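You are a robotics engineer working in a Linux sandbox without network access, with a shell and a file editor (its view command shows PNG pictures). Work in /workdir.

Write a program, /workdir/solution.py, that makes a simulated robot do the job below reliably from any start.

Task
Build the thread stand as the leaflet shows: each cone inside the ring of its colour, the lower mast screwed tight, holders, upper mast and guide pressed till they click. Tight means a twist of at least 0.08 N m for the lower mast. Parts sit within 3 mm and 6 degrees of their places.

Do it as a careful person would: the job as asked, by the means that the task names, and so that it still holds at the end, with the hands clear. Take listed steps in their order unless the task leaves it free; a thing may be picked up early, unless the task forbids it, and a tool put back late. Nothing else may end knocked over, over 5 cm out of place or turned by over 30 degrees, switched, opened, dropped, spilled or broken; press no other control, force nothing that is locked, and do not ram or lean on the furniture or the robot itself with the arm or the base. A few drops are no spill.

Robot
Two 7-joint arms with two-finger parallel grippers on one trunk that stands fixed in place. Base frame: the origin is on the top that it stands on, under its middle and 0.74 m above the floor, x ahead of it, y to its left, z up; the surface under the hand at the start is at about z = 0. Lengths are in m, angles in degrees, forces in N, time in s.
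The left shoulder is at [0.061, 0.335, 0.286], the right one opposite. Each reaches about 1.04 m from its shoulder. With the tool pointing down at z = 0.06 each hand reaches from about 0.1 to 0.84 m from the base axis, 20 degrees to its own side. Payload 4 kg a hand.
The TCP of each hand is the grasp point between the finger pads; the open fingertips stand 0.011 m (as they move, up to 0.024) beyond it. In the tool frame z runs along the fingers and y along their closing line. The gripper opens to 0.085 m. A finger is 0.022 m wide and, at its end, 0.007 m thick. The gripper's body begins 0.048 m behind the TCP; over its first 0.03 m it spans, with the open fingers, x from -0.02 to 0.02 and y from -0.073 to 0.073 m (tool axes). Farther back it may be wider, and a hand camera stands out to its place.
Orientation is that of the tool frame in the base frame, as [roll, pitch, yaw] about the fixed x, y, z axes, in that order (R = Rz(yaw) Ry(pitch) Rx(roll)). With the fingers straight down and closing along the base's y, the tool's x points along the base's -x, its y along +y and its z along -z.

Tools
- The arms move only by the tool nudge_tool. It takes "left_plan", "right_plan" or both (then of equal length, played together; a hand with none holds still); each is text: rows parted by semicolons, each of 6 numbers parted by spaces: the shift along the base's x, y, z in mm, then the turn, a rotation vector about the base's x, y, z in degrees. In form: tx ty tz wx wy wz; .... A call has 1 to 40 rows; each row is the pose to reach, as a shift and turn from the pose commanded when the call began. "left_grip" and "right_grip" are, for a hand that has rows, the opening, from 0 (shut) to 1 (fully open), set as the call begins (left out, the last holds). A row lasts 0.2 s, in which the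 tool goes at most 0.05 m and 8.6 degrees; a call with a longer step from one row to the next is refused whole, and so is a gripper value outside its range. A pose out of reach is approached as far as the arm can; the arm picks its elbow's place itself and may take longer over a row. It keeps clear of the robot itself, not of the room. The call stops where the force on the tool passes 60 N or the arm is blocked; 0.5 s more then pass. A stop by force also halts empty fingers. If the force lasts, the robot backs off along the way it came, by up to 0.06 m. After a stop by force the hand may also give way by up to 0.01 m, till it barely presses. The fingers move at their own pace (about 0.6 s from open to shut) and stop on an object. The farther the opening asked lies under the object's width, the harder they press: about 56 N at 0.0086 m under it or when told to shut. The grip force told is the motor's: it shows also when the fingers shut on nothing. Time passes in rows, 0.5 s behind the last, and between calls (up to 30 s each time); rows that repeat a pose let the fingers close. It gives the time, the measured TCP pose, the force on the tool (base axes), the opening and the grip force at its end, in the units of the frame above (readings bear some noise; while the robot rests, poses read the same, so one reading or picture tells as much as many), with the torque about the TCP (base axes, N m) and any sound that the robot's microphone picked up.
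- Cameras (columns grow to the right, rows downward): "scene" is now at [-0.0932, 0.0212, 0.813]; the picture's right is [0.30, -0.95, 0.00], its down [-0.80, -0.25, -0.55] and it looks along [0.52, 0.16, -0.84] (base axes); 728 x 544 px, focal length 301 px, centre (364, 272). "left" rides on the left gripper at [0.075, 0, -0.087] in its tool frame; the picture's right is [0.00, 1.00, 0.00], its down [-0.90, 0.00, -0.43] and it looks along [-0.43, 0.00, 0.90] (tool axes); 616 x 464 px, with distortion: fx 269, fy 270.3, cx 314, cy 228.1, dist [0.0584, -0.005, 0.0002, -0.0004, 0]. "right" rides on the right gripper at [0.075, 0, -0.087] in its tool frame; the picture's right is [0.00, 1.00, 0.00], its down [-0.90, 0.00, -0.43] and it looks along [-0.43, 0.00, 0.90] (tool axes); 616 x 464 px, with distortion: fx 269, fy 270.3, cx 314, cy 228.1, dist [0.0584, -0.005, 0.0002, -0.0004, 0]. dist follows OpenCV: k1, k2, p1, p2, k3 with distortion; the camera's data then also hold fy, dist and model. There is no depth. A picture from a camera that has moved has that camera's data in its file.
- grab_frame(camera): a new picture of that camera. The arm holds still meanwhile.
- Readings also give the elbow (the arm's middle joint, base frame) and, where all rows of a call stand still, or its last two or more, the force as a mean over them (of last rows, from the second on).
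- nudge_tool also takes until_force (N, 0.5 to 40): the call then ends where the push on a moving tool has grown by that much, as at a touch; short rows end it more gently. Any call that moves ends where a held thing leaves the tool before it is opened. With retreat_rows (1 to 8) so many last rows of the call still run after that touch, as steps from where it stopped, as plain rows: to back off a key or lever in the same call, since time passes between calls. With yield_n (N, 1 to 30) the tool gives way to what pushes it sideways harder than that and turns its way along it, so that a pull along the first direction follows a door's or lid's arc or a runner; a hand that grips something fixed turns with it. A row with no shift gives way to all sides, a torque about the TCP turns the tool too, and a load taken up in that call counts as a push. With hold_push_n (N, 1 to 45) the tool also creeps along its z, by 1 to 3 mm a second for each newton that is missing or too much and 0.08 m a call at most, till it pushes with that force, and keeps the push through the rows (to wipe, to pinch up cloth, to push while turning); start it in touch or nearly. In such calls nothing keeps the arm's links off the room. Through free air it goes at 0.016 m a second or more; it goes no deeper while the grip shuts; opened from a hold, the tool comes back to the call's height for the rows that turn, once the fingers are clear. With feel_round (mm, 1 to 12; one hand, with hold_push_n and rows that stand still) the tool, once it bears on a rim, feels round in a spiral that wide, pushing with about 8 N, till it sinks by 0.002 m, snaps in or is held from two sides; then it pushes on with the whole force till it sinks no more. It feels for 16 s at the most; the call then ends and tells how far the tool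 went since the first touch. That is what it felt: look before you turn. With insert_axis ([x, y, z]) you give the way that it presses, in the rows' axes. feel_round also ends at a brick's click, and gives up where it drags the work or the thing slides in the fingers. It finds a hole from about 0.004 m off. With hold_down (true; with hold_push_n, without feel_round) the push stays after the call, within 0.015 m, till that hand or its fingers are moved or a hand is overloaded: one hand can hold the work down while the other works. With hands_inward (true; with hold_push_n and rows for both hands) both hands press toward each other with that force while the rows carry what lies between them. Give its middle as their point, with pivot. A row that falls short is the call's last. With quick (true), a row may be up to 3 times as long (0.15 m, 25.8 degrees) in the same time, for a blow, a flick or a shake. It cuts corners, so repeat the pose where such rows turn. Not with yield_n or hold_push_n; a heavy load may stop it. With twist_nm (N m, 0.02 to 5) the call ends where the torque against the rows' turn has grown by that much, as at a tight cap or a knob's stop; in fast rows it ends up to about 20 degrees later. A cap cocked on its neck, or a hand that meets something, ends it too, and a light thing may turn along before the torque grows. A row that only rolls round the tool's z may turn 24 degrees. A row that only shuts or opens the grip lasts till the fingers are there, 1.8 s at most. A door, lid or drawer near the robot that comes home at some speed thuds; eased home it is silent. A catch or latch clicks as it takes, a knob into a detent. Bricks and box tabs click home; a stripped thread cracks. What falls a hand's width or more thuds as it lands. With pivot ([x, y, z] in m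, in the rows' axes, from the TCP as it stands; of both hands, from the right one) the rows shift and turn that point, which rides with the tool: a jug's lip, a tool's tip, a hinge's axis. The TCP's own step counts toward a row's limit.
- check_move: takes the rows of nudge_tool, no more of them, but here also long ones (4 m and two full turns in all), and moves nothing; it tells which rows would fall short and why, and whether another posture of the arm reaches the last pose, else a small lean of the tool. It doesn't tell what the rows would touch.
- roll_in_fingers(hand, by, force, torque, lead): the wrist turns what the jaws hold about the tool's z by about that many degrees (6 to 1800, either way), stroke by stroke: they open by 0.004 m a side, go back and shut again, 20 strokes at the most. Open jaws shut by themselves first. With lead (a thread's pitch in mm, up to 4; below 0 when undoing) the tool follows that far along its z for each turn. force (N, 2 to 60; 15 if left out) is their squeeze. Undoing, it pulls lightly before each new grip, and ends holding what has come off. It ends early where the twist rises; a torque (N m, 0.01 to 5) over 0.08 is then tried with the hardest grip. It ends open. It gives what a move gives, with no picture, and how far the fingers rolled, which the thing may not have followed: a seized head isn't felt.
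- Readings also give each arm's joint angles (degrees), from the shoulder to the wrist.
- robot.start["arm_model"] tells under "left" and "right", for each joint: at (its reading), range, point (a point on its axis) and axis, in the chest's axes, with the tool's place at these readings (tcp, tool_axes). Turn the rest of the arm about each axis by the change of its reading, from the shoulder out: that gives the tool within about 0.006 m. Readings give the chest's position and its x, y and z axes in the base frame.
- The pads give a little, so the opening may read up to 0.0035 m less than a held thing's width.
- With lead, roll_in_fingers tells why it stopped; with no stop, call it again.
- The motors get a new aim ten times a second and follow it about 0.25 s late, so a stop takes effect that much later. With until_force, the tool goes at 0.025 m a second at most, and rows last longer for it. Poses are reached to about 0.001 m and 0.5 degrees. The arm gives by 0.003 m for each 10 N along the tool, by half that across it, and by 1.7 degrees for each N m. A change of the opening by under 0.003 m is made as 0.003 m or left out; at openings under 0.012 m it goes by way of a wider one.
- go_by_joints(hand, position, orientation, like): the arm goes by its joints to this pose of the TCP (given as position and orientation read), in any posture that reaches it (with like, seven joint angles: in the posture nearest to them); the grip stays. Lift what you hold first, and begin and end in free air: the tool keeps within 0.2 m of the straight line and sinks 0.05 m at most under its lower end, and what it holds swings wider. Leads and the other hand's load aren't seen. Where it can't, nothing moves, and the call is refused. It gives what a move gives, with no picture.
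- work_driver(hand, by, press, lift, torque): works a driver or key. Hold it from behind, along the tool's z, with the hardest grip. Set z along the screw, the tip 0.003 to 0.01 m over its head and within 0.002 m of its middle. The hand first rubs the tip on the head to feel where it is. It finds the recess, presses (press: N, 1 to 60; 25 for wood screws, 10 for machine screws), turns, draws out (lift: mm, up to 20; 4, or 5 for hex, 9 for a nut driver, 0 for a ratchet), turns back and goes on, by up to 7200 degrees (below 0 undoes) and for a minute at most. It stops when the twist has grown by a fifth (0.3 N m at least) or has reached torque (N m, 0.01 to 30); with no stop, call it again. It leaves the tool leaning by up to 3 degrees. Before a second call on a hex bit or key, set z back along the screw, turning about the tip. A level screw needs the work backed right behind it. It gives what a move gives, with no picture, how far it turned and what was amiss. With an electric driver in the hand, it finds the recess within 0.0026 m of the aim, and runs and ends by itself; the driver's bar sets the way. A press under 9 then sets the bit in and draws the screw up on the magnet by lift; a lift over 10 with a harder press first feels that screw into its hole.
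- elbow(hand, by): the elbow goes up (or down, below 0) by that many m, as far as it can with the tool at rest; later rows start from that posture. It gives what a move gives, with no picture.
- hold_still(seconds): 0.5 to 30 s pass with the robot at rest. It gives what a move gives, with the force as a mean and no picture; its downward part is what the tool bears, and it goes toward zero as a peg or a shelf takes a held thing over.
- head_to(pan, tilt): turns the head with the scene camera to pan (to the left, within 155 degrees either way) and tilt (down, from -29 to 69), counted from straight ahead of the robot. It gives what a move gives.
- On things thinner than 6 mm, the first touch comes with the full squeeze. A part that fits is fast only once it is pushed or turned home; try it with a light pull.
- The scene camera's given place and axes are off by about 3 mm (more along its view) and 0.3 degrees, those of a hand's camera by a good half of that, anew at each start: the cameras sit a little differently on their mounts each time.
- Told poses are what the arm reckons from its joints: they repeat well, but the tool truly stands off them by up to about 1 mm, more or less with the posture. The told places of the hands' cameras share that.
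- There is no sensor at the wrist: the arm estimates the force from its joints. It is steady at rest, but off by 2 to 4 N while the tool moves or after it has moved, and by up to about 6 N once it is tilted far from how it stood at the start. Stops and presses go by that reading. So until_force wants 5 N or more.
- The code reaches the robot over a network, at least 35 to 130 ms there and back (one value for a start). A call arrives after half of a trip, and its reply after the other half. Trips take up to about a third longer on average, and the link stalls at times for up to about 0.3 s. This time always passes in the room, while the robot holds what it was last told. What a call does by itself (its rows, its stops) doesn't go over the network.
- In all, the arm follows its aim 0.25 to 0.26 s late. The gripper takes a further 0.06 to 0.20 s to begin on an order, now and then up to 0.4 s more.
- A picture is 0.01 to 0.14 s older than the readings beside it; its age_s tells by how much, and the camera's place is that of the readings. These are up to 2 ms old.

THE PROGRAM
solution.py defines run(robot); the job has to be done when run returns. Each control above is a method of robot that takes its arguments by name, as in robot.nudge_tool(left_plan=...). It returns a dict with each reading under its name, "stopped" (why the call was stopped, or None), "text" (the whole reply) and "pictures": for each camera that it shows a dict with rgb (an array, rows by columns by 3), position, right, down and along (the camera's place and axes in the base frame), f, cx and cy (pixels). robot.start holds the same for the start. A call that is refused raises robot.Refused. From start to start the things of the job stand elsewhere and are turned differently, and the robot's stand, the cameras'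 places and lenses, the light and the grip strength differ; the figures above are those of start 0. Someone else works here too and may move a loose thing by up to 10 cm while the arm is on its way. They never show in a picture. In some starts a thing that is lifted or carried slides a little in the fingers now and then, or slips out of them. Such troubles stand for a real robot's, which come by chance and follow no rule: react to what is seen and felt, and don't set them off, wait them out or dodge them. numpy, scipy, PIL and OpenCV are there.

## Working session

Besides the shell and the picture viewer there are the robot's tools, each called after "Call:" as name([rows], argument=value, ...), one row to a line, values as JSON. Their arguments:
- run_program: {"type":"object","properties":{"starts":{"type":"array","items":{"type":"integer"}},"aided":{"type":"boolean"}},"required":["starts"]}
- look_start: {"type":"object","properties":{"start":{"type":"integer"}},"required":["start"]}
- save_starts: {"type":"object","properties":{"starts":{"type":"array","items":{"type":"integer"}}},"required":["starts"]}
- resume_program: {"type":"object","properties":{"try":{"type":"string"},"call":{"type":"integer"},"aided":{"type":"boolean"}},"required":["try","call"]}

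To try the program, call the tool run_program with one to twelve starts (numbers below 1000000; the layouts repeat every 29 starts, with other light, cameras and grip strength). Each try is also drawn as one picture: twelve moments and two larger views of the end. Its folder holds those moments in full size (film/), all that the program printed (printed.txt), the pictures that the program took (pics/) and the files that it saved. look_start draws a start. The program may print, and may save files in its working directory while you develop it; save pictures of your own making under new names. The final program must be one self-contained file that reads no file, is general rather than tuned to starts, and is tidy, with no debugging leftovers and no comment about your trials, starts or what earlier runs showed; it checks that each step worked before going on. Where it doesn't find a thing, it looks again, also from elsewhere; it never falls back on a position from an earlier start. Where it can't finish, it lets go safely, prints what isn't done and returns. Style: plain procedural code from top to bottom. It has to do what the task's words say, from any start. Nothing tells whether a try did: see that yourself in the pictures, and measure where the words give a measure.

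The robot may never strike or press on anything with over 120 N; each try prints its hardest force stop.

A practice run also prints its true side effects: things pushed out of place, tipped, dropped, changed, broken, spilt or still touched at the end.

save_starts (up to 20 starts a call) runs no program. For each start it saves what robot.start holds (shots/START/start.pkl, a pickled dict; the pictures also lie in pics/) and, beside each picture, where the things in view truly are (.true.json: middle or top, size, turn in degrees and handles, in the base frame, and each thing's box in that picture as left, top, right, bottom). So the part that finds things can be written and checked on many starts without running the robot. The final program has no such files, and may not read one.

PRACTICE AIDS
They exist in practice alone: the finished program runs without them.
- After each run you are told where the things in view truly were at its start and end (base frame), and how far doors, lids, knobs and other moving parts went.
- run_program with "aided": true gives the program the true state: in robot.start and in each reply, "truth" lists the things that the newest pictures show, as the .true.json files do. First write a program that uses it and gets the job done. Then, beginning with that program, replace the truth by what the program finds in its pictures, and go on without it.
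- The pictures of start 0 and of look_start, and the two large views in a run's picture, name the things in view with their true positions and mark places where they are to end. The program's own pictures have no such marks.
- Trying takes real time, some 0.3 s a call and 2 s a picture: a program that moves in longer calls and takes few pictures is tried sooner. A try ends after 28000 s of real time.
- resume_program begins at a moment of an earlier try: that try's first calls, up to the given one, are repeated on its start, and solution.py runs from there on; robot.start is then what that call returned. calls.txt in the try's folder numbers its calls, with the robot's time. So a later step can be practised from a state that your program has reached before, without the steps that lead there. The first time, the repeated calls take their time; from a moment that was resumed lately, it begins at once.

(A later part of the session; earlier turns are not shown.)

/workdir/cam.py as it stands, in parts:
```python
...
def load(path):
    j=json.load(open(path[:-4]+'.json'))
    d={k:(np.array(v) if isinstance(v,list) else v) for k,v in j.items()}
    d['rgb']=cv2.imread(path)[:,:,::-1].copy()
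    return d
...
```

```bash
cd /workdir && ls -la . src && cat src/a_head.py src/b_arm.py
```

```text
.:
total 92
drwxr-xr-x  8 agent agent  4096 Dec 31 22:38 .
drwxr-xr-x 22 root  root   4096 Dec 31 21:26 ..
-rw-r--r--  1 agent agent  2007 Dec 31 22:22 cam.py
-rw-r--r--  1 agent agent  1242 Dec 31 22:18 lib0.py
-rw-r--r--  1 agent agent  1793 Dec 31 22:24 main0.py
-rw-r--r--  1 agent agent  2571 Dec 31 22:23 meas.py
-rw-r--r--  1 agent agent  3151 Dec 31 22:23 meas2.py
-rw-r--r--  1 agent agent   865 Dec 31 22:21 mont.py
drwxr-xr-x  2 agent agent  4096 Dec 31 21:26 pics
drwxr-xr-x 25 agent agent  4096 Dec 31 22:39 runs
drwxr-xr-x 31 agent agent  4096 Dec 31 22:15 shots
-rw-r--r--  1 agent agent 28472 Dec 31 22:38 solution.py
drwxr-xr-x  2 agent agent  4096 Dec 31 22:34 src
drwxr-xr-x  3 agent agent  4096 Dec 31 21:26 start0
-rw-r--r--  1 agent agent   863 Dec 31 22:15 survey.py
drwxr-xr-x  2 agent agent  4096 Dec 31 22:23 tmp

src:
total 52
drwxr-xr-x 2 agent agent  4096 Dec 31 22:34 .
drwxr-xr-x 8 agent agent  4096 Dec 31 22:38 ..
-rw-r--r-- 1 agent agent  1771 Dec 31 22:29 a_head.py
-rw-r--r-- 1 agent agent  7908 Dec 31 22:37 b_arm.py
-rw-r--r-- 1 agent agent 11136 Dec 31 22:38 c_room.py
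-rw-r--r-- 1 agent agent  2949 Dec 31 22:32 dev_mech.py
-rw-r--r-- 1 agent agent   936 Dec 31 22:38 dev_survey.py
-rw-r--r-- 1 agent agent  1424 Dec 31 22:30 dev_truth.py
-rw-r--r-- 1 agent agent  3306 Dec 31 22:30 e_grasp.py
-rw-r--r-- 1 agent agent  1991 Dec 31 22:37 f_survey.py
"""Builds the three-cone thread stand: lower mast, cups, holders, cones, upper mast, guide."""
import cv2
import numpy as np
from scipy import ndimage
from scipy.optimize import least_squares
from scipy.spatial.transform import Rotation

HANDS = ("left", "right")
UP = np.array([0.0, 0.0, 1.0])
FULL_OPENING = 0.085

# The kit, in metres. A profile lists (radius, height) along a part's axis from its foot.
BASE_RADIUS, BASE_TOP = 0.106, 0.016
RING_CIRCLE, RING_OUTER, RING_INNER = 0.060, 0.0388, 0.0314
SPINDLE_TOP, STUD_TOP = 0.068, 0.028
COLOURS = ("red", "blue", "yellow")
PROFILE = {
    "cup": [(0.0285, 0.0), (0.0285, 0.012)],
    "holder": [(0.0205, 0.0), (0.0195, 0.003), (0.0157, 0.0345), (0.0115, 0.040)],
    "cone": [(0.0245, 0.0), (0.0255, 0.008), (0.019, 0.080), (0.0135, 0.086), (0.0117, 0.100)],
    "lower": [(0.0115, 0.0), (0.0115, 0.015), (0.0075, 0.015), (0.0075, 0.085), (0.004, 0.085), (0.004, 0.099)],
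    "upper": [(0.0075, 0.0), (0.0075, 0.074), (0.004, 0.074), (0.004, 0.085)],
    "guide": [(0.0125, 0.0), (0.0125, 0.022)],
}

# What the program knows while it runs: readings, aims, things seen, the map of the room.
S = {}


class Trouble(Exception):
    """A step did not work."""


def unit(v):
    v = np.asarray(v, float)
    return v / (np.linalg.norm(v, axis=-1, keepdims=True) + 1e-12)


def wrap(angle, period=360.0):
    return (angle + period / 2) % period - period / 2


def heading(angle):
    a = np.radians(angle)
    return np.stack([np.cos(a), np.sin(a), 0 * a], -1)


def bearing(v):
    return np.degrees(np.arctan2(v[..., 1], v[..., 0]))


def turn_matrix(vector):
    return Rotation.from_rotvec(vector, degrees=True).as_matrix()


def turn_vector(matrix):
    return Rotation.from_matrix(matrix).as_rotvec(degrees=True)


# ---------------------------------------------------------------- the arms
# A pose is (x, y, z, yaw, lean): the TCP, the bearing of the camera's side of the hand, and
# the lean about the closing line, which stays level (positive: the wrist goes to the camera's side).

def frame(q):
    q = np.asarray(q, float)
    yaw, lean = np.radians(q[..., 3]), np.radians(q[..., 4])
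    cy, sy, cl, sl = np.cos(yaw), np.sin(yaw), np.cos(lean), np.sin(lean)
    return np.stack([np.stack([cy * cl, sy * cl, -sl], -1), np.stack([sy, -cy, 0 * cy], -1),
                     np.stack([-cy * sl, -sy * sl, -cl], -1)], -1)


def measured(hand):
    reading = S["reading"]
    axes = Rotation.from_euler("xyz", reading[hand + "_orientation"], degrees=True).as_matrix()
    return np.array(reading[hand + "_position"], float), axes


def pose_of(hand):
    p, axes = measured(hand)
    return np.array([*p, bearing(axes[:, 1]) + 90, np.degrees(np.arctan2(-axes[2, 0], -axes[2, 2]))])


def opening(hand):
    return float(S["reading"][hand + "_gripper_width"])


def command(control, hand=None, **arguments):
    """Calls a control of the robot and keeps its readings; the hand's aim starts anew from them."""
    reply = getattr(S["robot"], control)(**arguments, **({"hand": hand} if hand else {}))
    S["reading"] = {**S["reading"], **reply}
    if hand:
        S["aim"][hand] = measured(hand)
    return reply


def rows_to(hand, path):
    """The poses of a path as rows of shift and turn from the hand's aim."""
    p, axes = S["aim"][hand]
    turns = turn_vector(frame(path) @ axes.T)
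    for k in range(1, len(turns)):
        other = turns[k] - 360 * unit(turns[k])
        if np.linalg.norm(other - turns[k - 1]) < np.linalg.norm(turns[k] - turns[k - 1]):
            turns[k] = other
    return ";".join(" ".join("%.2f" % v for v in row) for row in np.hstack([1000 * (path[:, :3] - p), turns]))


def subdivide(points, step, turn):
    out = [np.asarray(points[0], float)[None]]
    for a, b in zip(points[:-1], points[1:]):
        d = np.asarray(b, float) - a
        n = int(max(1, np.ceil(np.linalg.norm(d[:3]) / step), np.ceil(np.linalg.norm(d[3:]) / turn)))
        out.append(a + np.linspace(0, 1, n + 1)[1:, None] * d)
    return np.vstack(out)


def nudge(hand, path, width=None, **options):
    """One call of nudge_tool along these poses."""
    arguments = {hand + "_plan": rows_to(hand, np.asarray(path, float))}
    if width is not None:
        arguments[hand + "_grip"] = float(np.clip(width / FULL_OPENING, 0, 1))
    reply = command("nudge_tool", **arguments, **options)
    p, axes = measured(hand)
    want_p, want_axes = np.asarray(path[-1][:3], float), frame(path[-1])
    off = turn_vector(axes @ want_axes.T)
    if reply["stopped"] or "hold_push_n" in options:
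        S["aim"][hand] = p, axes
    elif abs(S["reading"][hand + "_force"][2]) > 6:
        S["aim"][hand] = want_p, want_axes
    elif np.linalg.norm(p - want_p) > 0.003 or np.linalg.norm(off) > 2:
        S["aim"][hand] = p, axes
    else:
        S["aim"][hand] = want_p + 0.35 * (p - want_p), turn_matrix(0.35 * off) @ want_axes
    return reply


def follow(hand, points, width=None, step=0.04, **options):
    """Moves through the given poses; returns the last reply, which tells of a stop."""
    here = pose_of(hand)
    here[3] = points[0][3] + wrap(here[3] - points[0][3])
    path = subdivide([here] + list(points), step, 7.4)[1:]
    for piece in np.array_split(path, int(np.ceil(len(path) / 38))):
        reply = nudge(hand, piece, width, **options)
        if reply["stopped"]:
            break
    return reply


def set_opening(hand, width):
    p, axes = S["aim"][hand]
    reply = command("nudge_tool", **{hand + "_plan": "0 0 0 0 0 0;0 0 0 0 0 0;0 0 0 0 0 0;0 0 0 0 0 0",
                                     hand + "_grip": float(np.clip(width / FULL_OPENING, 0, 1))})
    return reply


def raised(q, by):
    return np.asarray(q, float) + [0, 0, by, 0, 0]


def in_reach(hand, points):
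    """Asks the robot whether it can go through these poses from where it is."""
    here = pose_of(hand)
    here[3] = points[0][3] + wrap(here[3] - points[0][3])
    path = subdivide([here] + list(points), 0.25, 30)[1:]
    try:
        return "short" not in S["robot"].check_move(**{hand + "_plan": rows_to(hand, path[:40])})["text"]
    except S["robot"].Refused:
        return False


def read_arm_model(start):
    S["arm"] = {}
    chest, axes = np.array(start["chest position"]), np.array(start["chest axes"]).T
    for hand in HANDS:
        model = start["arm_model"][hand]
        points = np.array(model["point"]) @ axes.T + chest
        tcp = axes @ model["tcp"] + chest
        S["arm"][hand] = {"shoulder": np.array([points[0, 0], points[0, 1], points[1, 2]]),
                          "swing sign": np.sign(model["axis"][0][2]),
                          "roll sign": -np.sign(np.dot(model["axis"][6], model["tool_axes"][2])),
                          "links": [np.linalg.norm(a - b) for a, b in
                                    ((points[3], points[1]), (points[5], points[3]), (tcp, points[5]))]}


def posture(hand, q):
    """Elbow, wrist, roll angle and the least angle left to a joint's end, with the elbow at its highest."""
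    arm, axes = S["arm"][hand], frame(q)
    upper, fore, tool = arm["links"]
    wrist = q[..., :3] - tool * axes[..., 2]
    span = wrist - arm["shoulder"]
    length = np.linalg.norm(span, axis=-1)
    fold = (length ** 2 - upper ** 2 - fore ** 2) / (2 * upper * fore)
    bend = np.degrees(np.arccos(np.clip(fold, -1, 1))) - 200 * np.maximum(fold - 1, 0)
    rise = np.arccos(np.clip((upper ** 2 + length ** 2 - fore ** 2) / (2 * upper * length), -1, 1))[..., None]
    across = unit(np.cross(UP, span))
    elbow = arm["shoulder"] + upper * (np.cos(rise) * unit(span) + np.sin(rise) * np.cross(unit(span), across))
    forearm = unit(wrist - elbow)
    hinge = unit(np.cross(forearm, axes[..., 2]))
    pitch = np.degrees(np.arccos(np.clip((forearm * axes[..., 2]).sum(-1), -1, 1)))
    twist = np.degrees(np.arccos(np.clip((hinge * across).sum(-1), -1, 1)))
    roll = np.degrees(np.arctan2((hinge * axes[..., 0]).sum(-1), -(hinge * axes[..., 1]).sum(-1)))
    spare = np.minimum.reduce([4 * (143.5 - bend), bend - 14, 114 - pitch, 2 * (pitch - 9), 125 - twist,
                               165 - abs(bearing(span)), 200 * (np.hypot(span[..., 0], span[..., 1]) - 0.14)])
    return elbow, wrist, roll, spare


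def fingertip(width):
    """How far the fingertips stand beyond the TCP at this opening."""
    return 0.024 - 0.051 * (1 - np.sqrt(1 - ((width / 2 - 0.0045) / 0.057) ** 2))


def hand_balls(width):
    """The hand as balls (x, y, z, radius, wanted gap) in the tool frame; the first 16 are the pads."""
    tip, half = fingertip(width), width / 2
    balls = [(x, side * (half + 0.005 + 0.0007 * k), tip - 0.0055 - 0.010 * k, 0.0057, 0.001)
             for side in (-1, 1) for x in (-0.0055, 0.0055) for k in range(4)]
    knee = np.array([0.052 + 0.14 * width, -0.062 - 0.22 * width])
    for side in (-1, 1):
        for x in (-0.007, 0.007):
            balls.append((x, side * (half + 0.009), tip - 0.048, 0.012, 0.004))
            for t in (0.0, 0.5, 1.0):
                y, z = (1 - t) * np.array([half + 0.019, tip - 0.051]) + t * knee
                balls.append((x, side * y, z, 0.013, 0.004))
        balls += [(0, side * 0.02, -0.068, 0.022, 0.004), (0, side * 0.028, -0.09, 0.024, 0.006),
                  (0.052, side * 0.028, -0.155, 0.027, 0.008)]
    balls += [(0, 0, -0.068, 0.022, 0.004), (0, 0, -0.125, 0.044, 0.006), (-0.044, 0, -0.096, 0.019, 0.005),
              (-0.044, 0, -0.110, 0.019, 0.005), (0.081, 0, -0.097, 0.021, 0.005), (0.052, 0, -0.113, 0.012, 0.005)]
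    balls += [(0, 0, -h, 0.04, 0.008) for h in (0.165, 0.2, 0.235)] + [(0, 0, -h, 0.05, 0.01) for h in (0.27, 0.31)]
    return np.array(balls)
```

```bash
cd /workdir && cat src/c_room.py src/e_grasp.py src/f_survey.py
```

```text
# ---------------------------------------------------------------- what the hand must keep clear of

HIGH = 0.36
CELL = 0.01
GRID_LOW = np.array([-0.5, -1.2, 0.005])
GRID_SHAPE = (170, 240, 32)


def radius_at(kind, height):
    radii, heights = np.array(PROFILE[kind]).T
    return np.interp(height, heights, radii)


def length_of(kind):
    return PROFILE[kind][-1][1]


def spindle(k):
    """The foot of a spindle, counted round the base from the red ring."""
    base = S["base"]
    return base["foot"] + RING_CIRCLE * heading(base["yaw"] + 120 * k) + BASE_TOP * UP


def rods_of(thing):
    """A thing as flat-ended rods (from, to, radius)."""
    foot, axis, kind = thing["foot"], thing["axis"], thing["kind"]
    if kind == "base":
        return [(foot, foot + BASE_TOP * UP, BASE_RADIUS), (foot, foot + STUD_TOP * UP, 0.004)] + [
            (spindle(k), spindle(k) + (SPINDLE_TOP - BASE_TOP) * UP, 0.003) for k in range(3)]
    if kind == "block":
        along = heading(thing["yaw"])
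        pegs = [foot + side * 0.028 * along for side in (-1, 1)]
        return [(foot + t * along, foot + t * along + 0.012 * UP, 0.022) for t in np.linspace(-0.034, 0.034, 5)] + [
            (peg, peg + 0.022 * UP, 0.004) for peg in pegs]
    rods = [(foot + z0 * axis, foot + z1 * axis, max(r0, r1))
            for (r0, z0), (r1, z1) in zip(PROFILE[kind][:-1], PROFILE[kind][1:]) if z1 > z0]
    if kind == "guide":
        hub = foot + 0.011 * axis
        rods += [(hub, hub + 0.067 * heading(thing["yaw"] + 120 * k), 0.004) for k in range(3)]
    return rods


def rod_gap(points, rods):
    """Distance of each point to the nearest rod."""
    gap = np.full(points.shape[:-1], 1.0)
    low, high = points.reshape(-1, 3).min(0), points.reshape(-1, 3).max(0)
    for a, b, radius in rods:
        if np.any(np.minimum(a, b) - radius - 0.08 > high) or np.any(np.maximum(a, b) + radius + 0.08 < low):
            continue
        d = points - (a + b) / 2
        along = d @ unit(b - a)
        side = np.sqrt(np.maximum(np.einsum("...i,...i", d, d) - along ** 2, 0)) - radius
        end = abs(along) - np.linalg.norm(b - a) / 2
        gap = np.minimum(gap, np.hypot(np.maximum(side, 0), np.maximum(end, 0)) + np.minimum(np.maximum(side, end), 0))
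    return gap


def map_gap(points):
    index = (points.reshape(-1, 3) - GRID_LOW) / CELL
    over = np.maximum(index[:, 2] - GRID_SHAPE[2] + 1, 0) * CELL
    return (ndimage.map_coordinates(S["room"], index.T, order=1, mode="nearest") + 0.7 * over).reshape(points.shape[:-1])


def high_pose(hand, swing, reach=0.3):
    place = S["arm"][hand]["shoulder"] + reach * heading(swing)
    return np.array([place[0], place[1], HIGH, swing, 0])


def parking_pose(hand):
    return high_pose(hand, 110 if hand == "left" else -110, 0.27)


def body_rods(hand, as_is):
    """The head's post and the other arm: as it stands, or as it will stand when parked."""
    other = HANDS[hand == "left"]
    shoulder, (tcp, axes) = S["arm"][other]["shoulder"], measured(other)
    elbow = np.array(S["reading"][other + "_elbow"])
    if not as_is:
        q = parking_pose(other)
        tcp, axes, elbow = q[:3], frame(q), posture(other, q)[0]
    wrist = tcp - 0.31 * axes[:, 2]
    return [(np.zeros(3), 0.1 * UP, 0.052), (np.array([-0.06, 0, 0.1]), np.array([0.075, 0, 0.1]), 0.026),
            (np.array([0.0, 0, 0.1]), np.array([-0.08, 0, 0.9]), 0.025),
            (shoulder * [1, 1, 0], shoulder + 0.05 * UP, 0.05), (shoulder, elbow + 0.12 * (elbow - shoulder), 0.055),
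            (elbow, wrist + 0.12 * (wrist - elbow), 0.055), (wrist, tcp + 0.02 * axes[:, 2], 0.09)]


def slack(hand, q, width, skip=(), load=None, as_is=False):
    """For each pose, the room to spare between the arm and all else (below 0: too near or out of reach)."""
    q = np.asarray(q, float)
    balls = hand_balls(width)
    if load is not None:
        balls = np.vstack([balls, load])
    elbow, wrist, roll, spare = posture(hand, q)
    points = q[..., None, :3] + np.einsum("...ij,bj->...bi", frame(q), balls[:, :3])
    radius, wanted = balls[:, 3], balls[:, 4]
    rods = [rod for thing in S["things"] if not any(thing is other for other in skip) for rod in rods_of(thing)]
    shoulder = S["arm"][hand]["shoulder"]
    body, column = body_rods(hand, as_is), [(shoulder * [1, 1, 0], shoulder + 0.05 * UP, 0.05)]
    gap = np.minimum.reduce([rod_gap(points, rods) - wanted, map_gap(points) - 0.006,
                             rod_gap(points, body + column) - 0.012]) - radius
    gap = np.minimum(gap, np.where(wanted > 0.003, points[..., 2] - radius - wanted, 1)).min(-1)
    t = np.linspace(0, 1, 6)[:, None]
    links = np.concatenate([wrist[..., None, :] * (1 - t) + elbow[..., None, :] * t,
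                            elbow[..., None, :] * (1 - t[1:4]) + shoulder * t[1:4]], -2)
    gap = np.minimum(gap, np.minimum(rod_gap(links, body) - 0.06, map_gap(links) - 0.07).min(-1))
    return np.minimum(gap, 0.002 * spare)


def roll_spare(hand, q):
    return 166 - abs(posture(hand, np.asarray(q, float))[2])


def path_slack(hand, points, width, skip=(), load=None):
    """The least room to spare on a path, excused near its ends as far as the ends themselves lack it."""
    path = subdivide(points, 0.02, 10)
    roll = np.unwrap(posture(hand, path)[2], period=360)
    if abs(roll[0]) > 120 and S["arm"][hand]["roll sign"] * S["reading"][hand + "_joint angles"][6] * roll[0] < 0:
        roll -= 360 * np.sign(roll[0])
    if np.any(abs(roll) > max(168, abs(roll[0]) + 3)) or abs(roll[-1]) > 168:
        return -1.0
    room = slack(hand, path, width, skip, load, as_is=True)
    travelled = np.r_[0, np.cumsum(np.linalg.norm(np.diff(path * [1, 1, 1, 0.002, 0.002], axis=0), axis=1))]
    wanted = np.minimum.reduce([0.012 + 0 * room, room[0] - 0.003 + 0.15 * travelled,
                                room[-1] - 0.003 + 0.15 * (travelled[-1] - travelled)])
    return float((room - wanted).min())


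def routes(hand, start, goal):
    """Ways from one pose to another, the plain ones first."""
    shoulder = S["arm"][hand]["shoulder"]
    rng = np.random.default_rng(0)
    ends = [np.r_[goal[:3], start[3] + wrap(goal[3] - start[3]) + lap, goal[4]] for lap in (0, 360, -360)]
    ends = [end for end in ends if abs(end[3] - start[3]) < 520]
    a, b = start[:3] - shoulder, goal[:3] - shoulder
    for end in ends:
        yield [start, end]
    lowest = max(start[2], goal[2])
    for height in [lowest] + [h for h in (0.09, 0.13, 0.17, 0.21, 0.25, 0.30, 0.35, 0.41) if h > lowest + 0.015]:
        for end in ends:
            first, last = np.r_[start[:2], height, start[3:]], np.r_[end[:2], height, end[3:]]
            yield [start, first, last, end]
            t = np.linspace(0, 1, 6)[1:-1]
            for bulge in (0.0, 0.1, -0.1):
                reach = np.hypot(*a[:2]) * (1 - t) + np.hypot(*b[:2]) * t + bulge * np.sin(np.pi * t)
                arc = first + t[:, None] * (last - first)
                arc[:, :2] = (shoulder + reach[:, None] * heading(bearing(a) * (1 - t) + bearing(b) * t))[:, :2]
                yield [start, first, *arc, last, end]
    for _ in range(400):
        end = ends[rng.integers(len(ends))]
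        side = rng.uniform(min(bearing(a), bearing(b)) - 30, max(bearing(a), bearing(b)) + 30)
        middle = (shoulder + rng.uniform(0.25, 0.6) * heading(side))[:2]
        height = rng.uniform(0.18, 0.42)
        yield [start, raised(start, rng.uniform(0, max(height - start[2], 0))),
               np.r_[middle, height, start[3], start[4] * rng.integers(2)], np.r_[middle, height, end[3], end[4] * rng.integers(2)],
               raised(end, rng.uniform(0, max(height - end[2], 0))), end]


def find_route(hand, goal, width, skip=(), load=None, then=()):
    """A clear way to the goal that the robot can go, and on through the poses of `then`; or None."""
    start, refusals = pose_of(hand), 0
    for points in routes(hand, start, np.asarray(goal, float)):
        if path_slack(hand, points, width, skip, load) < 0:
            continue
        points = [b for a, b in zip(points[:-1], points[1:]) if np.any(abs(b - a) > 1e-6)] or points[-1:]
        onward = [np.r_[q[:3], points[-1][3] + wrap(q[3] - points[-1][3]), q[4]] for q in then]
        if in_reach(hand, points + onward):
            return points
        refusals += 1
        if refusals >= 3:
            break
    return None


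def lift_elbow(hand):
    top = posture(hand, pose_of(hand))[0][2]
    if S["reading"][hand + "_elbow"][2] < top - 0.04:
        command("elbow", hand, by=float(top - S["reading"][hand + "_elbow"][2]))


def travel(hand, goal, width=None, skip=(), load=None, then=()):
    """Goes to the goal through free air; False if there is no way."""
    points = find_route(hand, goal, max(opening(hand), width or 0), skip, load, then)
    if points is None:
        return False
    reply = follow(hand, points, width)
    if reply["stopped"]:
        raise Trouble("the %s hand was stopped on its way: %s" % (hand, reply["stopped"]))
    if np.linalg.norm(measured(hand)[0] - goal[:3]) > 0.01:
        raise Trouble("the %s hand fell short" % hand)
    return True


def swing_to(hand, goal):
    """Rises over everything, then goes by the joints into the plain posture with the elbow up."""
    arm, here = S["arm"][hand], pose_of(hand)
    if here[2] < HIGH - 0.015:
        out = here[:3] - arm["shoulder"]
        roll = np.clip(arm["roll sign"] * S["reading"][hand + "_joint angles"][6], -120, 120)
        lifted = [high_pose(hand, bearing(out) + aside, np.clip(np.hypot(*out[:2]), 0.27, far)) + [0, 0, 0, roll, 0]
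                  for aside in (0, 20, -20, 45, -45) for far in (0.55, 0.42)]
        if not any(slack(hand, q, opening(hand), as_is=True) > 0 and travel(hand, q) for q in lifted):
            raise Trouble("the %s hand finds no way up" % hand)
    like = [arm["swing sign"] * bearing(goal[:3] - arm["shoulder"]), -5, 0, 105, 0, 80, 0]
    try:
        reply = command("go_by_joints", hand, position=list(map(float, goal[:3])), like=list(map(float, like)),
                        orientation=list(map(float, Rotation.from_matrix(frame(goal)).as_euler("xyz", degrees=True))))
    except S["robot"].Refused:
        if not travel(hand, goal):
            raise Trouble("the %s arm finds no way round" % hand)
    else:
        if reply["stopped"]:
            raise Trouble("the %s arm was stopped on its way: %s" % (hand, reply["stopped"]))


def park(hand):
    """Puts an arm out of the way, high up beside the robot."""
    if not S["parked"][hand]:
        swing_to(hand, parking_pose(hand))
        S["parked"][hand] = True


def use(hand, toward):
    """Clears the other arm away and readies this one for work at a point."""
    park(HANDS[hand == "left"])
    joints = S["reading"][hand + "_joint angles"]
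    if S["parked"][hand] or abs(joints[2]) > 100 or abs(joints[0]) > 160:
        S["parked"][hand] = False
        swing = bearing(toward - S["arm"][hand]["shoulder"])
        limits = (-55, 120) if hand == "left" else (-120, 55)
        swing_to(hand, high_pose(hand, np.clip(swing, *limits)))
    lift_elbow(hand)


# ---------------------------------------------------------------- choosing grips

# Height on the part where the pads' middle line meets its axis, that point's distance from
# the fingertips, and the part's width there.
GRIP = {"cup": (0.0075, 0.0055, 0.057), "holder": (0.026, 0.010, 0.0325), "cone": (0.078, 0.008, 0.0398),
        "lower": (0.072, 0.012, 0.015), "upper": (0.062, 0.012, 0.015), "guide": (0.019, 0.006, 0.025)}
LYING_GRIP = {"lower": (0.050, 0.010, 0.015)}


def upright(thing):
    return thing["axis"][2] > 0.9


def grip_poses(thing, yaws, leans):
    """Poses that take the thing between the pads, and its width there."""
    height, depth, width = (GRIP if upright(thing) else LYING_GRIP)[thing["kind"]]
    yaw, lean = (a.ravel() for a in np.meshgrid(np.asarray(yaws, float), np.asarray(leans, float)))
    q = np.column_stack([np.zeros((len(yaw), 3)), yaw, lean])
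    point = thing["foot"] + height * thing["axis"]
    depth = depth + 0.006 * abs(np.sin(np.radians(lean)))
    q[:, :3] = point - (fingertip(width) - depth)[:, None] * frame(q)[..., 2]
    corner = q[:, 2] - fingertip(width) * np.cos(np.radians(lean)) - 0.011 * abs(np.sin(np.radians(lean)))
    q[:, 2] += np.maximum(0, thing.get("floor", 0.0) + 0.002 - corner)
    return q, width


def grip_yaws(thing):
    if not upright(thing):
        return bearing(thing["axis"]) + np.array([0, 180])
    if thing["kind"] in ("holder", "guide"):
        return thing["yaw"] + np.arange(0, 360, 60)
    return np.arange(0, 360, 10)


def in_hand(thing, p, axes):
    """The thing's place in the frame of a tool at p."""
    return {"kind": thing["kind"], "foot": axes.T @ (thing["foot"] - p), "axis": axes.T @ thing["axis"],
            "mark": axes.T @ heading(thing.get("yaw", 0.0))}


def load_balls(held):
    """A held thing as balls in the tool frame."""
    kind, balls = held["kind"], []
    side = np.cross(held["axis"], held["mark"])
    if kind == "cup":
        balls = [(*(held["foot"] + 0.006 * held["axis"] + 0.022 * (np.cos(a) * held["mark"] + np.sin(a) * side)), 0.007)
                 for a in np.radians(np.arange(0, 360, 30))]
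    else:
        for height in np.arange(0.004, length_of(kind), 0.012):
            radius = radius_at(kind, height)
            balls.append((*(held["foot"] + max(height, 0.7 * radius) * held["axis"]), radius))
    if kind == "guide":
        balls += [(*(held["foot"] + 0.011 * held["axis"] + r * (np.cos(a) * held["mark"] + np.sin(a) * side)), 0.008)
                  for a in np.radians([0, 120, 240]) for r in (0.03, 0.045, 0.06)]
    return np.array([(*ball, 0.002) for ball in balls])


def set_poses(held, foot, yaws):
    """Poses that stand the held thing upright with its foot at this place."""
    q = np.zeros((len(yaws), 5))
    q[:, 3], q[:, 4] = yaws, np.degrees(np.arctan2(-held["axis"][0], -held["axis"][2]))
    q[:, :3] = foot - frame(q) @ held["foot"]
    return q


def column_slack(hand, q, heights, widths, skip=()):
    """The least room to spare at these poses and straight above them, at each opening."""
    stack = q[None] + np.asarray(heights)[:, None, None] * np.array([0, 0, 1, 0, 0])
    room = np.minimum.reduce([slack(hand, stack, width, skip) for width in widths])
    return np.minimum(room, 0.002 * roll_spare(hand, stack)).min(0)


# ---------------------------------------------------------------- looking about

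CAMERA_AT = np.array([0.075, 0.0, -0.087])
CAMERA_VIEW = unit([-0.21, 0.0, 0.98])


def view_poses(hand, point, heights, facing=None):
    """Poses that have the point in the middle of the camera's free view, the best first."""
    yaw, lean, height = (a.ravel() for a in np.meshgrid(np.arange(0.0, 360, 15), [-32.0, -22, -12, -2, 8, 18, 28], heights))
    q = np.column_stack([0 * yaw, 0 * yaw, height, yaw, lean])
    camera, sight = frame(q) @ CAMERA_AT, frame(q) @ CAMERA_VIEW
    q[:, :2] = (point - camera + sight * ((height + camera[:, 2] - point[2]) / sight[:, 2])[:, None])[:, :2]
    cost = abs(lean + 12) / 20 + abs(posture(hand, q)[2]) / 150 + 10 * (height - heights[0])
    if facing is not None:
        cost += abs(wrap(yaw - facing, 180)) / 40
    good = np.minimum(slack(hand, q, FULL_OPENING), 0.002 * roll_spare(hand, q)) > 0.012
    order = [k for k in np.argsort(cost) if good[k]]
    return q[order], cost[order]


def look_over(points, facings, heights):
    """Takes a picture over each point, with the hand that stands best for it."""
    plans = {hand: [] for hand in HANDS}
    for point, facing in zip(points, facings):
        options = {hand: view_poses(hand, point, heights, facing) for hand in HANDS}
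        options = {hand: option for hand, option in options.items() if len(option[0])}
        if options:
            hand = min(options, key=lambda h: options[h][1][0] + 0.5 * np.linalg.norm(point - S["arm"][h]["shoulder"]))
            plans[hand].append(options[hand][0])
    views = []
    for hand in sorted(HANDS, key=lambda h: S["parked"][h]):
        side = 1 if hand == "left" else -1
        for poses in sorted(plans[hand], key=lambda q: -side * bearing(q[0, :3] - S["arm"][hand]["shoulder"])):
            use(hand, poses[0, :3])
            if any(travel(hand, q, FULL_OPENING) for q in poses[:12:3]):
                views.append(snap(hand))
    return views
```

```bash
cd /workdir && cat src/dev_truth.py src/dev_mech.py src/dev_survey.py cam.py mont.py
```

```text
import time
def truth_things(tr):
    names={'cone cup':'cup','cone holder':'holder','lower mast':'lower','upper mast':'upper','thread guide':'guide','thread stand base':'base','peg block':'block'}
    S['things']=[];occ=np.zeros(GRID_SHAPE,bool)
    G=np.stack(np.meshgrid(*[GRID_LOW[k]+CELL*np.arange(GRID_SHAPE[k]) for k in range(3)],indexing='ij'),-1)
    for t in tr:
        c=np.array(t['centre']);n=t['name']
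        if 'leaflet' in n:
            d=G-c;a=d@heading(t['yaw']);b=d@heading(t['yaw']+90)
            occ|=(abs(a)<0.21)&(abs(b)<0.097)&(G[...,2]<0.27);continue
        kind='cone' if 'thread cone' in n else names.get(n)
        if not kind: continue
        th={'kind':kind,'foot':np.array([c[0],c[1],t['foot_top_z'][0] if not t['tilt'] else 0]),'axis':UP.copy(),'yaw':t['yaw']}
        if kind=='cone': th['colour']=n.split()[0]
        if kind=='base': th['yaw']-=90;S['base']=th
        S['things'].append(th)
    S['room']=ndimage.distance_transform_edt(~occ)*CELL-CELL/2
def say(tag,r,hand):
    extra={k:v for k,v in r.items() if not any(k.startswith(p) for p in ('left_','right_','chest','head','pictures','text','truth','time_s','left joints','right joints'))}
    print('%6.1f'%S['reading']['time_s'],tag,np.round(1000*pose_of(hand)[:3],1),np.round(pose_of(hand)[3:],1),'F',r.get(hand+'_force'),'T',r.get(hand+'_wrist_torque'),'w',r.get(hand+'_gripper_width'),r.get(hand+'_finger_force'),extra)
def pick(hand,th,leans,under,lim=62):
    q,w=grip_poses(th,grip_yaws(th),leans)
    wo=min(w+0.02,0.085)
    r=column_slack(hand,q,[0,0.02,0.05],[w,wo],[th])
    r=np.where([abs(set_poses(in_hand(th,a[:3],frame(a)),0*UP,[0])[0,4])<lim for a in q],r,-1)
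    sc=np.minimum(r,0.015)-abs(posture(hand,q)[2])*2e-5
    k=sc.argmax();print('pick',th['kind'],q[k],r[k]);q=q[k];assert r[k]>-0.002
    assert travel(hand,raised(q,0.07),wo,then=[q])
    S['robot'].grab_frame(camera=hand)
    say('down',follow(hand,[q],step=0.02),hand)
    S['robot'].grab_frame(camera=hand)
    say('grip',set_opening(hand,max(w-under,0)),hand)
    held=in_hand(th,*measured(hand));held['foot'][1]=0
    say('lift',follow(hand,[raised(q,0.05)],step=0.02),hand)
    S['robot'].grab_frame(camera=hand)
    return held,w
def hover(hand,th,held,w,foot,up,skip=()):
    q=set_poses(held,foot,np.arange(0,360,10))
    r=column_slack(hand,q,[0,0.02,0.04],[w,w+0.012],[th,*skip])
    sc=np.minimum(r,0.015)-abs(posture(hand,q)[2])*2e-5
    k=sc.argmax();print('place',q[k],r[k]);q=q[k];assert r[k]>-0.002
    assert travel(hand,raised(q,up+0.02),skip=[th],load=load_balls(held),then=[q])
    say('hover',follow(hand,[raised(q,up)],step=0.01),hand)
    S['robot'].grab_frame(camera=hand)
    return q
def run(robot):
    S.update(robot=robot,reading=dict(robot.start),parked={})
    read_arm_model(robot.start);S['aim']={h:measured(h) for h in HANDS}
    truth_things(robot.start['truth'])
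    S['base']['foot'][:2]=[0.2838,-0.1373];S['base']['yaw']=178.7
    m=[t for t in S['things'] if t['kind']=='lower'][0]
    m['foot']=np.array([0.4305,-0.380,0.0115]);m['axis']=unit([-0.0896,0.0433,0.0105])
    h='right';t0=time.time()
    use(h);print('parked',time.time()-t0)
    held,w=pick(h,m,[-20,-10,0,10,20],0.01,200)
    q=pose_of(h);q[2]-=0.05
    yaw=q[3]+wrap(90-bearing(m['axis']));q2=np.array([0.44,-0.10,q[2]-0.0055,yaw,q[4]])
    if abs(posture(h,q2)[2])>150: print('roll',posture(h,q2))
    assert travel(h,raised(q2,0.03),skip=[m],load=load_balls(held))
    say('touch',follow(h,[raised(q2,-0.004)],step=0.004,until_force=6),h)
    p,ax=measured(h)
    say('open',set_opening(h,0.035),h)
    say('up',follow(h,[raised(q2,0.09)],step=0.02),h)
    robot.grab_frame(camera=h)
    m['foot']=p+ax@held['foot'];m['foot'][2]=0.0115;a=ax@held['axis'];m['axis']=unit(heading(bearing(a))-0.045*UP)
    print(m)
    held,w=pick(h,m,[-55,-45,-35,35,45,55],0.01)
    spot=np.array([0.43,-0.03,0])
    q=hover(h,m,held,w,spot,0.01)
    say('touch',follow(h,[raised(q,-0.006)],step=0.004,until_force=6),h)
    say('open',set_opening(h,0.035),h)
    say('up',follow(h,[raised(q,0.09)],step=0.02),h)
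    robot.grab_frame(camera=h)
    m['foot']=spot;m['axis']=UP.copy()
    held,w=pick(h,m,[0],0.01)
    q=hover(h,m,held,w,S['base']['foot']+BASE_TOP*UP,0.018)
    say('touch',follow(h,[raised(q,-0.003)],step=0.003,until_force=8),h)
    robot.grab_frame(camera=h)
    print(time.time()-t0)
import json
def snap(c):
    r=S['robot'].grab_frame(camera=c);S['jl'].append((c[0],S['reading'].get(c+'_joint angles',[0]*7)[2],round(S['reading']['time_s'])))
    S['log'].append(r['truth'])
def run(robot):
    S.update(robot=robot,reading=dict(robot.start),parked={h:False for h in HANDS},things=[],jl=[],log=[robot.start['truth']])
    read_arm_model(robot.start);S['aim']={h:measured(h) for h in HANDS}
    occ=np.zeros(GRID_SHAPE,bool);occ[:,:,:27]=True
    S['room']=ndimage.distance_transform_edt(~occ)*CELL-CELL/2-ndimage.distance_transform_edt(occ)*CELL
    c=np.array([t for t in robot.start['truth'] if t['name']=='thread stand base'][0]['centre'])*[1,1,0]
    t0=time.time()
    park('left');park('right');snap('scene')
    ang=bearing(c)+np.arange(30,390,60)
    look_over([c]+[c+0.33*heading(a) for a in ang],[bearing(c)]+list(ang),[0.33,0.37])
    json.dump(S['log'],open('truth.json','w'));print('real',time.time()-t0)
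import numpy as np,cv2,json
def load(path):
    j=json.load(open(path[:-4]+'.json'))
    d={k:(np.array(v) if isinstance(v,list) else v) for k,v in j.items()}
    d['rgb']=cv2.imread(path)[:,:,::-1].copy()
    return d
def proj(c,P):
    P=np.asarray(P,float)-c['position']
    z=P@c['along']; x=P@c['right']/z; y=P@c['down']/z
    if 'dist' in c:
        k1,k2,p1,p2,k3=c['dist']; r2=x*x+y*y; g=1+k1*r2+k2*r2*r2+k3*r2**3
        x,y=x*g+2*p1*x*y+p2*(r2+2*x*x),y*g+p1*(r2+2*y*y)+2*p2*x*y
    return np.stack([c['cx']+c['f']*x,c['cy']+c.get('fy',c['f'])*y],-1)
def ray(c,uv):
    uv=np.asarray(uv,float)
    x0=(uv[...,0]-c['cx'])/c['f']; y0=(uv[...,1]-c['cy'])/c.get('fy',c['f']); x,y=x0,y0
    if 'dist' in c:
        k1,k2,p1,p2,k3=c['dist']
        for _ in range(10):
            r2=x*x+y*y; g=1+k1*r2+k2*r2*r2+k3*r2**3
            x,y=(x0-2*p1*x*y-p2*(r2+2*x*x))/g,(y0-p1*(r2+2*y*y)-2*p2*x*y)/g
    return x[...,None]*c['right']+y[...,None]*c['down']+c['along']
def onz(c,uv,z):
    d=ray(c,uv); t=(z-c['position'][2])/d[...,2]
    return c['position']+t[...,None]*d
def tri(obs):
    A=np.zeros((3,3));b=np.zeros(3)
    for c,uv in obs:
        d=ray(c,uv);d/=np.linalg.norm(d);M=np.eye(3)-np.outer(d,d);A+=M;b+=M@c['position']
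    return np.linalg.solve(A,b)
def crop(c,u0,v0,w,h,s,grid=10,pts=None,gain=1.0):
    im=np.clip(c['rgb'][v0:v0+h,u0:u0+w,::-1]*gain,0,255).astype(np.uint8)
    im=cv2.resize(im,None,fx=s,fy=s,interpolation=cv2.INTER_CUBIC)
    if grid:
        for u in range(-(-u0//grid)*grid,u0+w,grid):
            x=int((u-u0+.5)*s);cv2.line(im,(x,0),(x,8),(0,255,0),1)
            if u%(2*grid)==0: cv2.putText(im,str(u),(x-12,20),0,0.4,(0,255,0),1)
        for v in range(-(-v0//grid)*grid,v0+h,grid):
            y=int((v-v0+.5)*s);cv2.line(im,(0,y),(8,y),(0,255,0),1)
            if v%(2*grid)==0: cv2.putText(im,str(v),(10,y+4),0,0.4,(0,255,0),1)
    if pts is not None:
        for p in pts: cv2.circle(im,(int((p[0]-u0+.5)*s),int((p[1]-v0+.5)*s)),1,(0,255,0),-1)
    return im
import cv2,glob,numpy as np,sys
def mont(fs,out,cols=3,scale=1.0):
    im=[]
    for f in fs:
        i=cv2.imread(f) if isinstance(f,str) else f
        i=cv2.resize(i,(int(616*scale),int(464*scale)),interpolation=cv2.INTER_AREA) if (i.shape[1]!=616 or scale!=1) else i
        if isinstance(f,str): cv2.putText(i,f.split('/')[-1][:-4],(3,15),0,0.5,(0,255,255),1)
        im.append(i)
    while len(im)%cols: im.append(im[0]*0)
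    cv2.imwrite(out,np.vstack([np.hstack(im[k:k+cols]) for k in range(0,len(im),cols)]))
if __name__=='__main__':
    fs=[f for f in sorted(glob.glob(sys.argv[1]+'/pics/*.png')) if not f.split('/')[-1].startswith('000')]
    a,b=int(sys.argv[2]),int(sys.argv[3])
    print(len(fs),[f.split('/')[-1] for f in fs[a:b]])
    mont(fs[a:b],sys.argv[4],int(sys.argv[5]) if len(sys.argv)>5 else 3,float(sys.argv[6]) if len(sys.argv)>6 else 1)
```

```bash
cd /workdir && ls runs runs/011_start16 runs/011_start16/pics runs/005_start3/pics && python3 mont.py runs/011_start16 0 9 tmp/m.jpg 3 1 && cat runs/011_start16/pics/*004*.json | head -c 1500; python3 -c "
import json
t=json.load(open('runs/011_start16/truth.json'))
print(len(t))
for x in t[1]: print(x)
"
```

```text
runs:
002_start1
004_start3
005_start3
006_start3
007_start3
008_start3
009_start0
009_start24
010_start16
010_start24
010_start8
011_start1
011_start11
011_start16
011_start18
011_start2
011_start20
011_start21
011_start22
011_start27
011_start4
011_start6
011_start7

runs/005_start3/pics:
000_left.json
000_left.png
000_right.json
000_right.png
000_scene.json
000_scene.png
004_left.json
004_left.png
009_left.json
009_left.png
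014_left.json
014_left.png
019_left.json
019_left.png
024_left.json
024_left.png
029_left.json
029_left.png
036_right.json
036_right.png
041_right.json
041_right.png
046_right.json
046_right.png
050_right.json
050_right.png
055_right.json
055_right.png
060_right.json
060_right.png

runs/011_start16:
calls.txt
film
film.png
pics
printed.txt
solution.py
truth.json

runs/011_start16/pics:
000_left.json
000_left.png
000_right.json
000_right.png
000_scene.json
000_scene.png
009_scene.json
009_scene.png
014_left.json
014_left.png
018_left.json
018_left.png
027_right.json
027_right.png
030_right.json
030_right.png
034_right.json
034_right.png
037_right.json
037_right.png
042_right.json
042_right.png
8 ['009_scene.png', '014_left.png', '018_left.png', '027_right.png', '030_right.png', '034_right.png', '037_right.png', '042_right.png']
9
{'name': 'thread stand base', 'centre': [0.328, -0.141, 0.034], 'size': [0.212, 0.212, 0.068], 'yaw': -88.0, 'tilt': 0, 'foot_top_z': [0.0, 0.068]}
{'name': 'cone cup', 'centre': [0.128, -0.023, 0.006], 'size': [0.058, 0.058, 0.012], 'yaw': -118.0, 'tilt': 0, 'foot_top_z': [0.0, 0.012]}
{'name': 'red thread cone', 'centre': [0.395, -0.501, 0.05], 'size': [0.052, 0.052, 0.1], 'yaw': -147.0, 'tilt': 0, 'foot_top_z': [0.0, 0.1]}
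{'name': 'cone cup', 'centre': [0.256, 0.027, 0.006], 'size': [0.058, 0.058, 0.012], 'yaw': -73.0, 'tilt': 0, 'foot_top_z': [0.0, 0.012]}
{'name': 'blue thread cone', 'centre': [0.213, -0.403, 0.05], 'size': [0.052, 0.052, 0.1], 'yaw': -14.0, 'tilt': 0, 'foot_top_z': [0.0, 0.1]}
{'name': 'cone cup', 'centre': [0.432, 0.023, 0.006], 'size': [0.058, 0.058, 0.012], 'yaw': 61.0, 'tilt': 0, 'foot_top_z': [0.0, 0.012]}
{'name': 'yellow thread cone', 'centre': [0.297, -0.471, 0.05], 'size': [0.052, 0.052, 0.1], 'yaw': -59.0, 'tilt': 0, 'foot_top_z': [0.0, 0.1]}
{'name': 'cone holder', 'centre': [0.3, 0.239, 0.02], 'size': [0.041, 0.041, 0.04], 'yaw': -139.0, 'tilt': 0, 'foot_top_z': [0.0, 0.04]}
{'name': 'cone holder', 'centre': [0.262, 0.111, 0.02], 'size': [0.041, 0.041, 0.04], 'yaw': -118.0, 'tilt': 0, 'foot_top_z': [0.0, 0.04]}
{'name': 'cone holder', 'centre': [0.08, 0.061, 0.02], 'size': [0.041, 0.041, 0.04], 'yaw': 45.0, 'tilt': 0, 'foot_top_z': [0.0, 0.04]}
{'name': 'lower mast', 'centre': [0.225, -0.301, 0.01], 'size': [0.025, 0.025, 0.099], 'yaw': 132.0, 'tilt': 93, 'foot_top_z': [-0.01, 0.029]}
{'name': 'upper mast', 'centre': [0.325, -0.395, 0.055], 'size': [0.015, 0.015, 0.086], 'yaw': -96.0, 'tilt': 0, 'foot_top_z': [0.012, 0.098]}
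{'name': 'thread guide', 'centre': [0.185, 0.233, 0.011], 'size': [0.119, 0.107, 0.022], 'yaw': -104.0, 'tilt': 0, 'foot_top_z': [0.0, 0.022]}
{'name': 'small yellow t-shirt', 'centre': [0.176, -0.79, 0.034], 'corners': [[0.278, -0.746, 0.004], [0.141, -0.676, 0.009], [0.086, -0.846, 0.004], [0.242, -0.873, 0.012]], 'top_z': 0.118, 'own_corners': [[0.08, -0.825, 0.007], [0.17, -0.831, 0.003], [0.245, -0.861, 0.002], [0.143, -0.695, 0.002]], 'lies_open': 0.23, 'neck': [0.277, -0.753, 0.01]}cat: 'runs/011_start16/pics/*004*.json': No such file or directory
```

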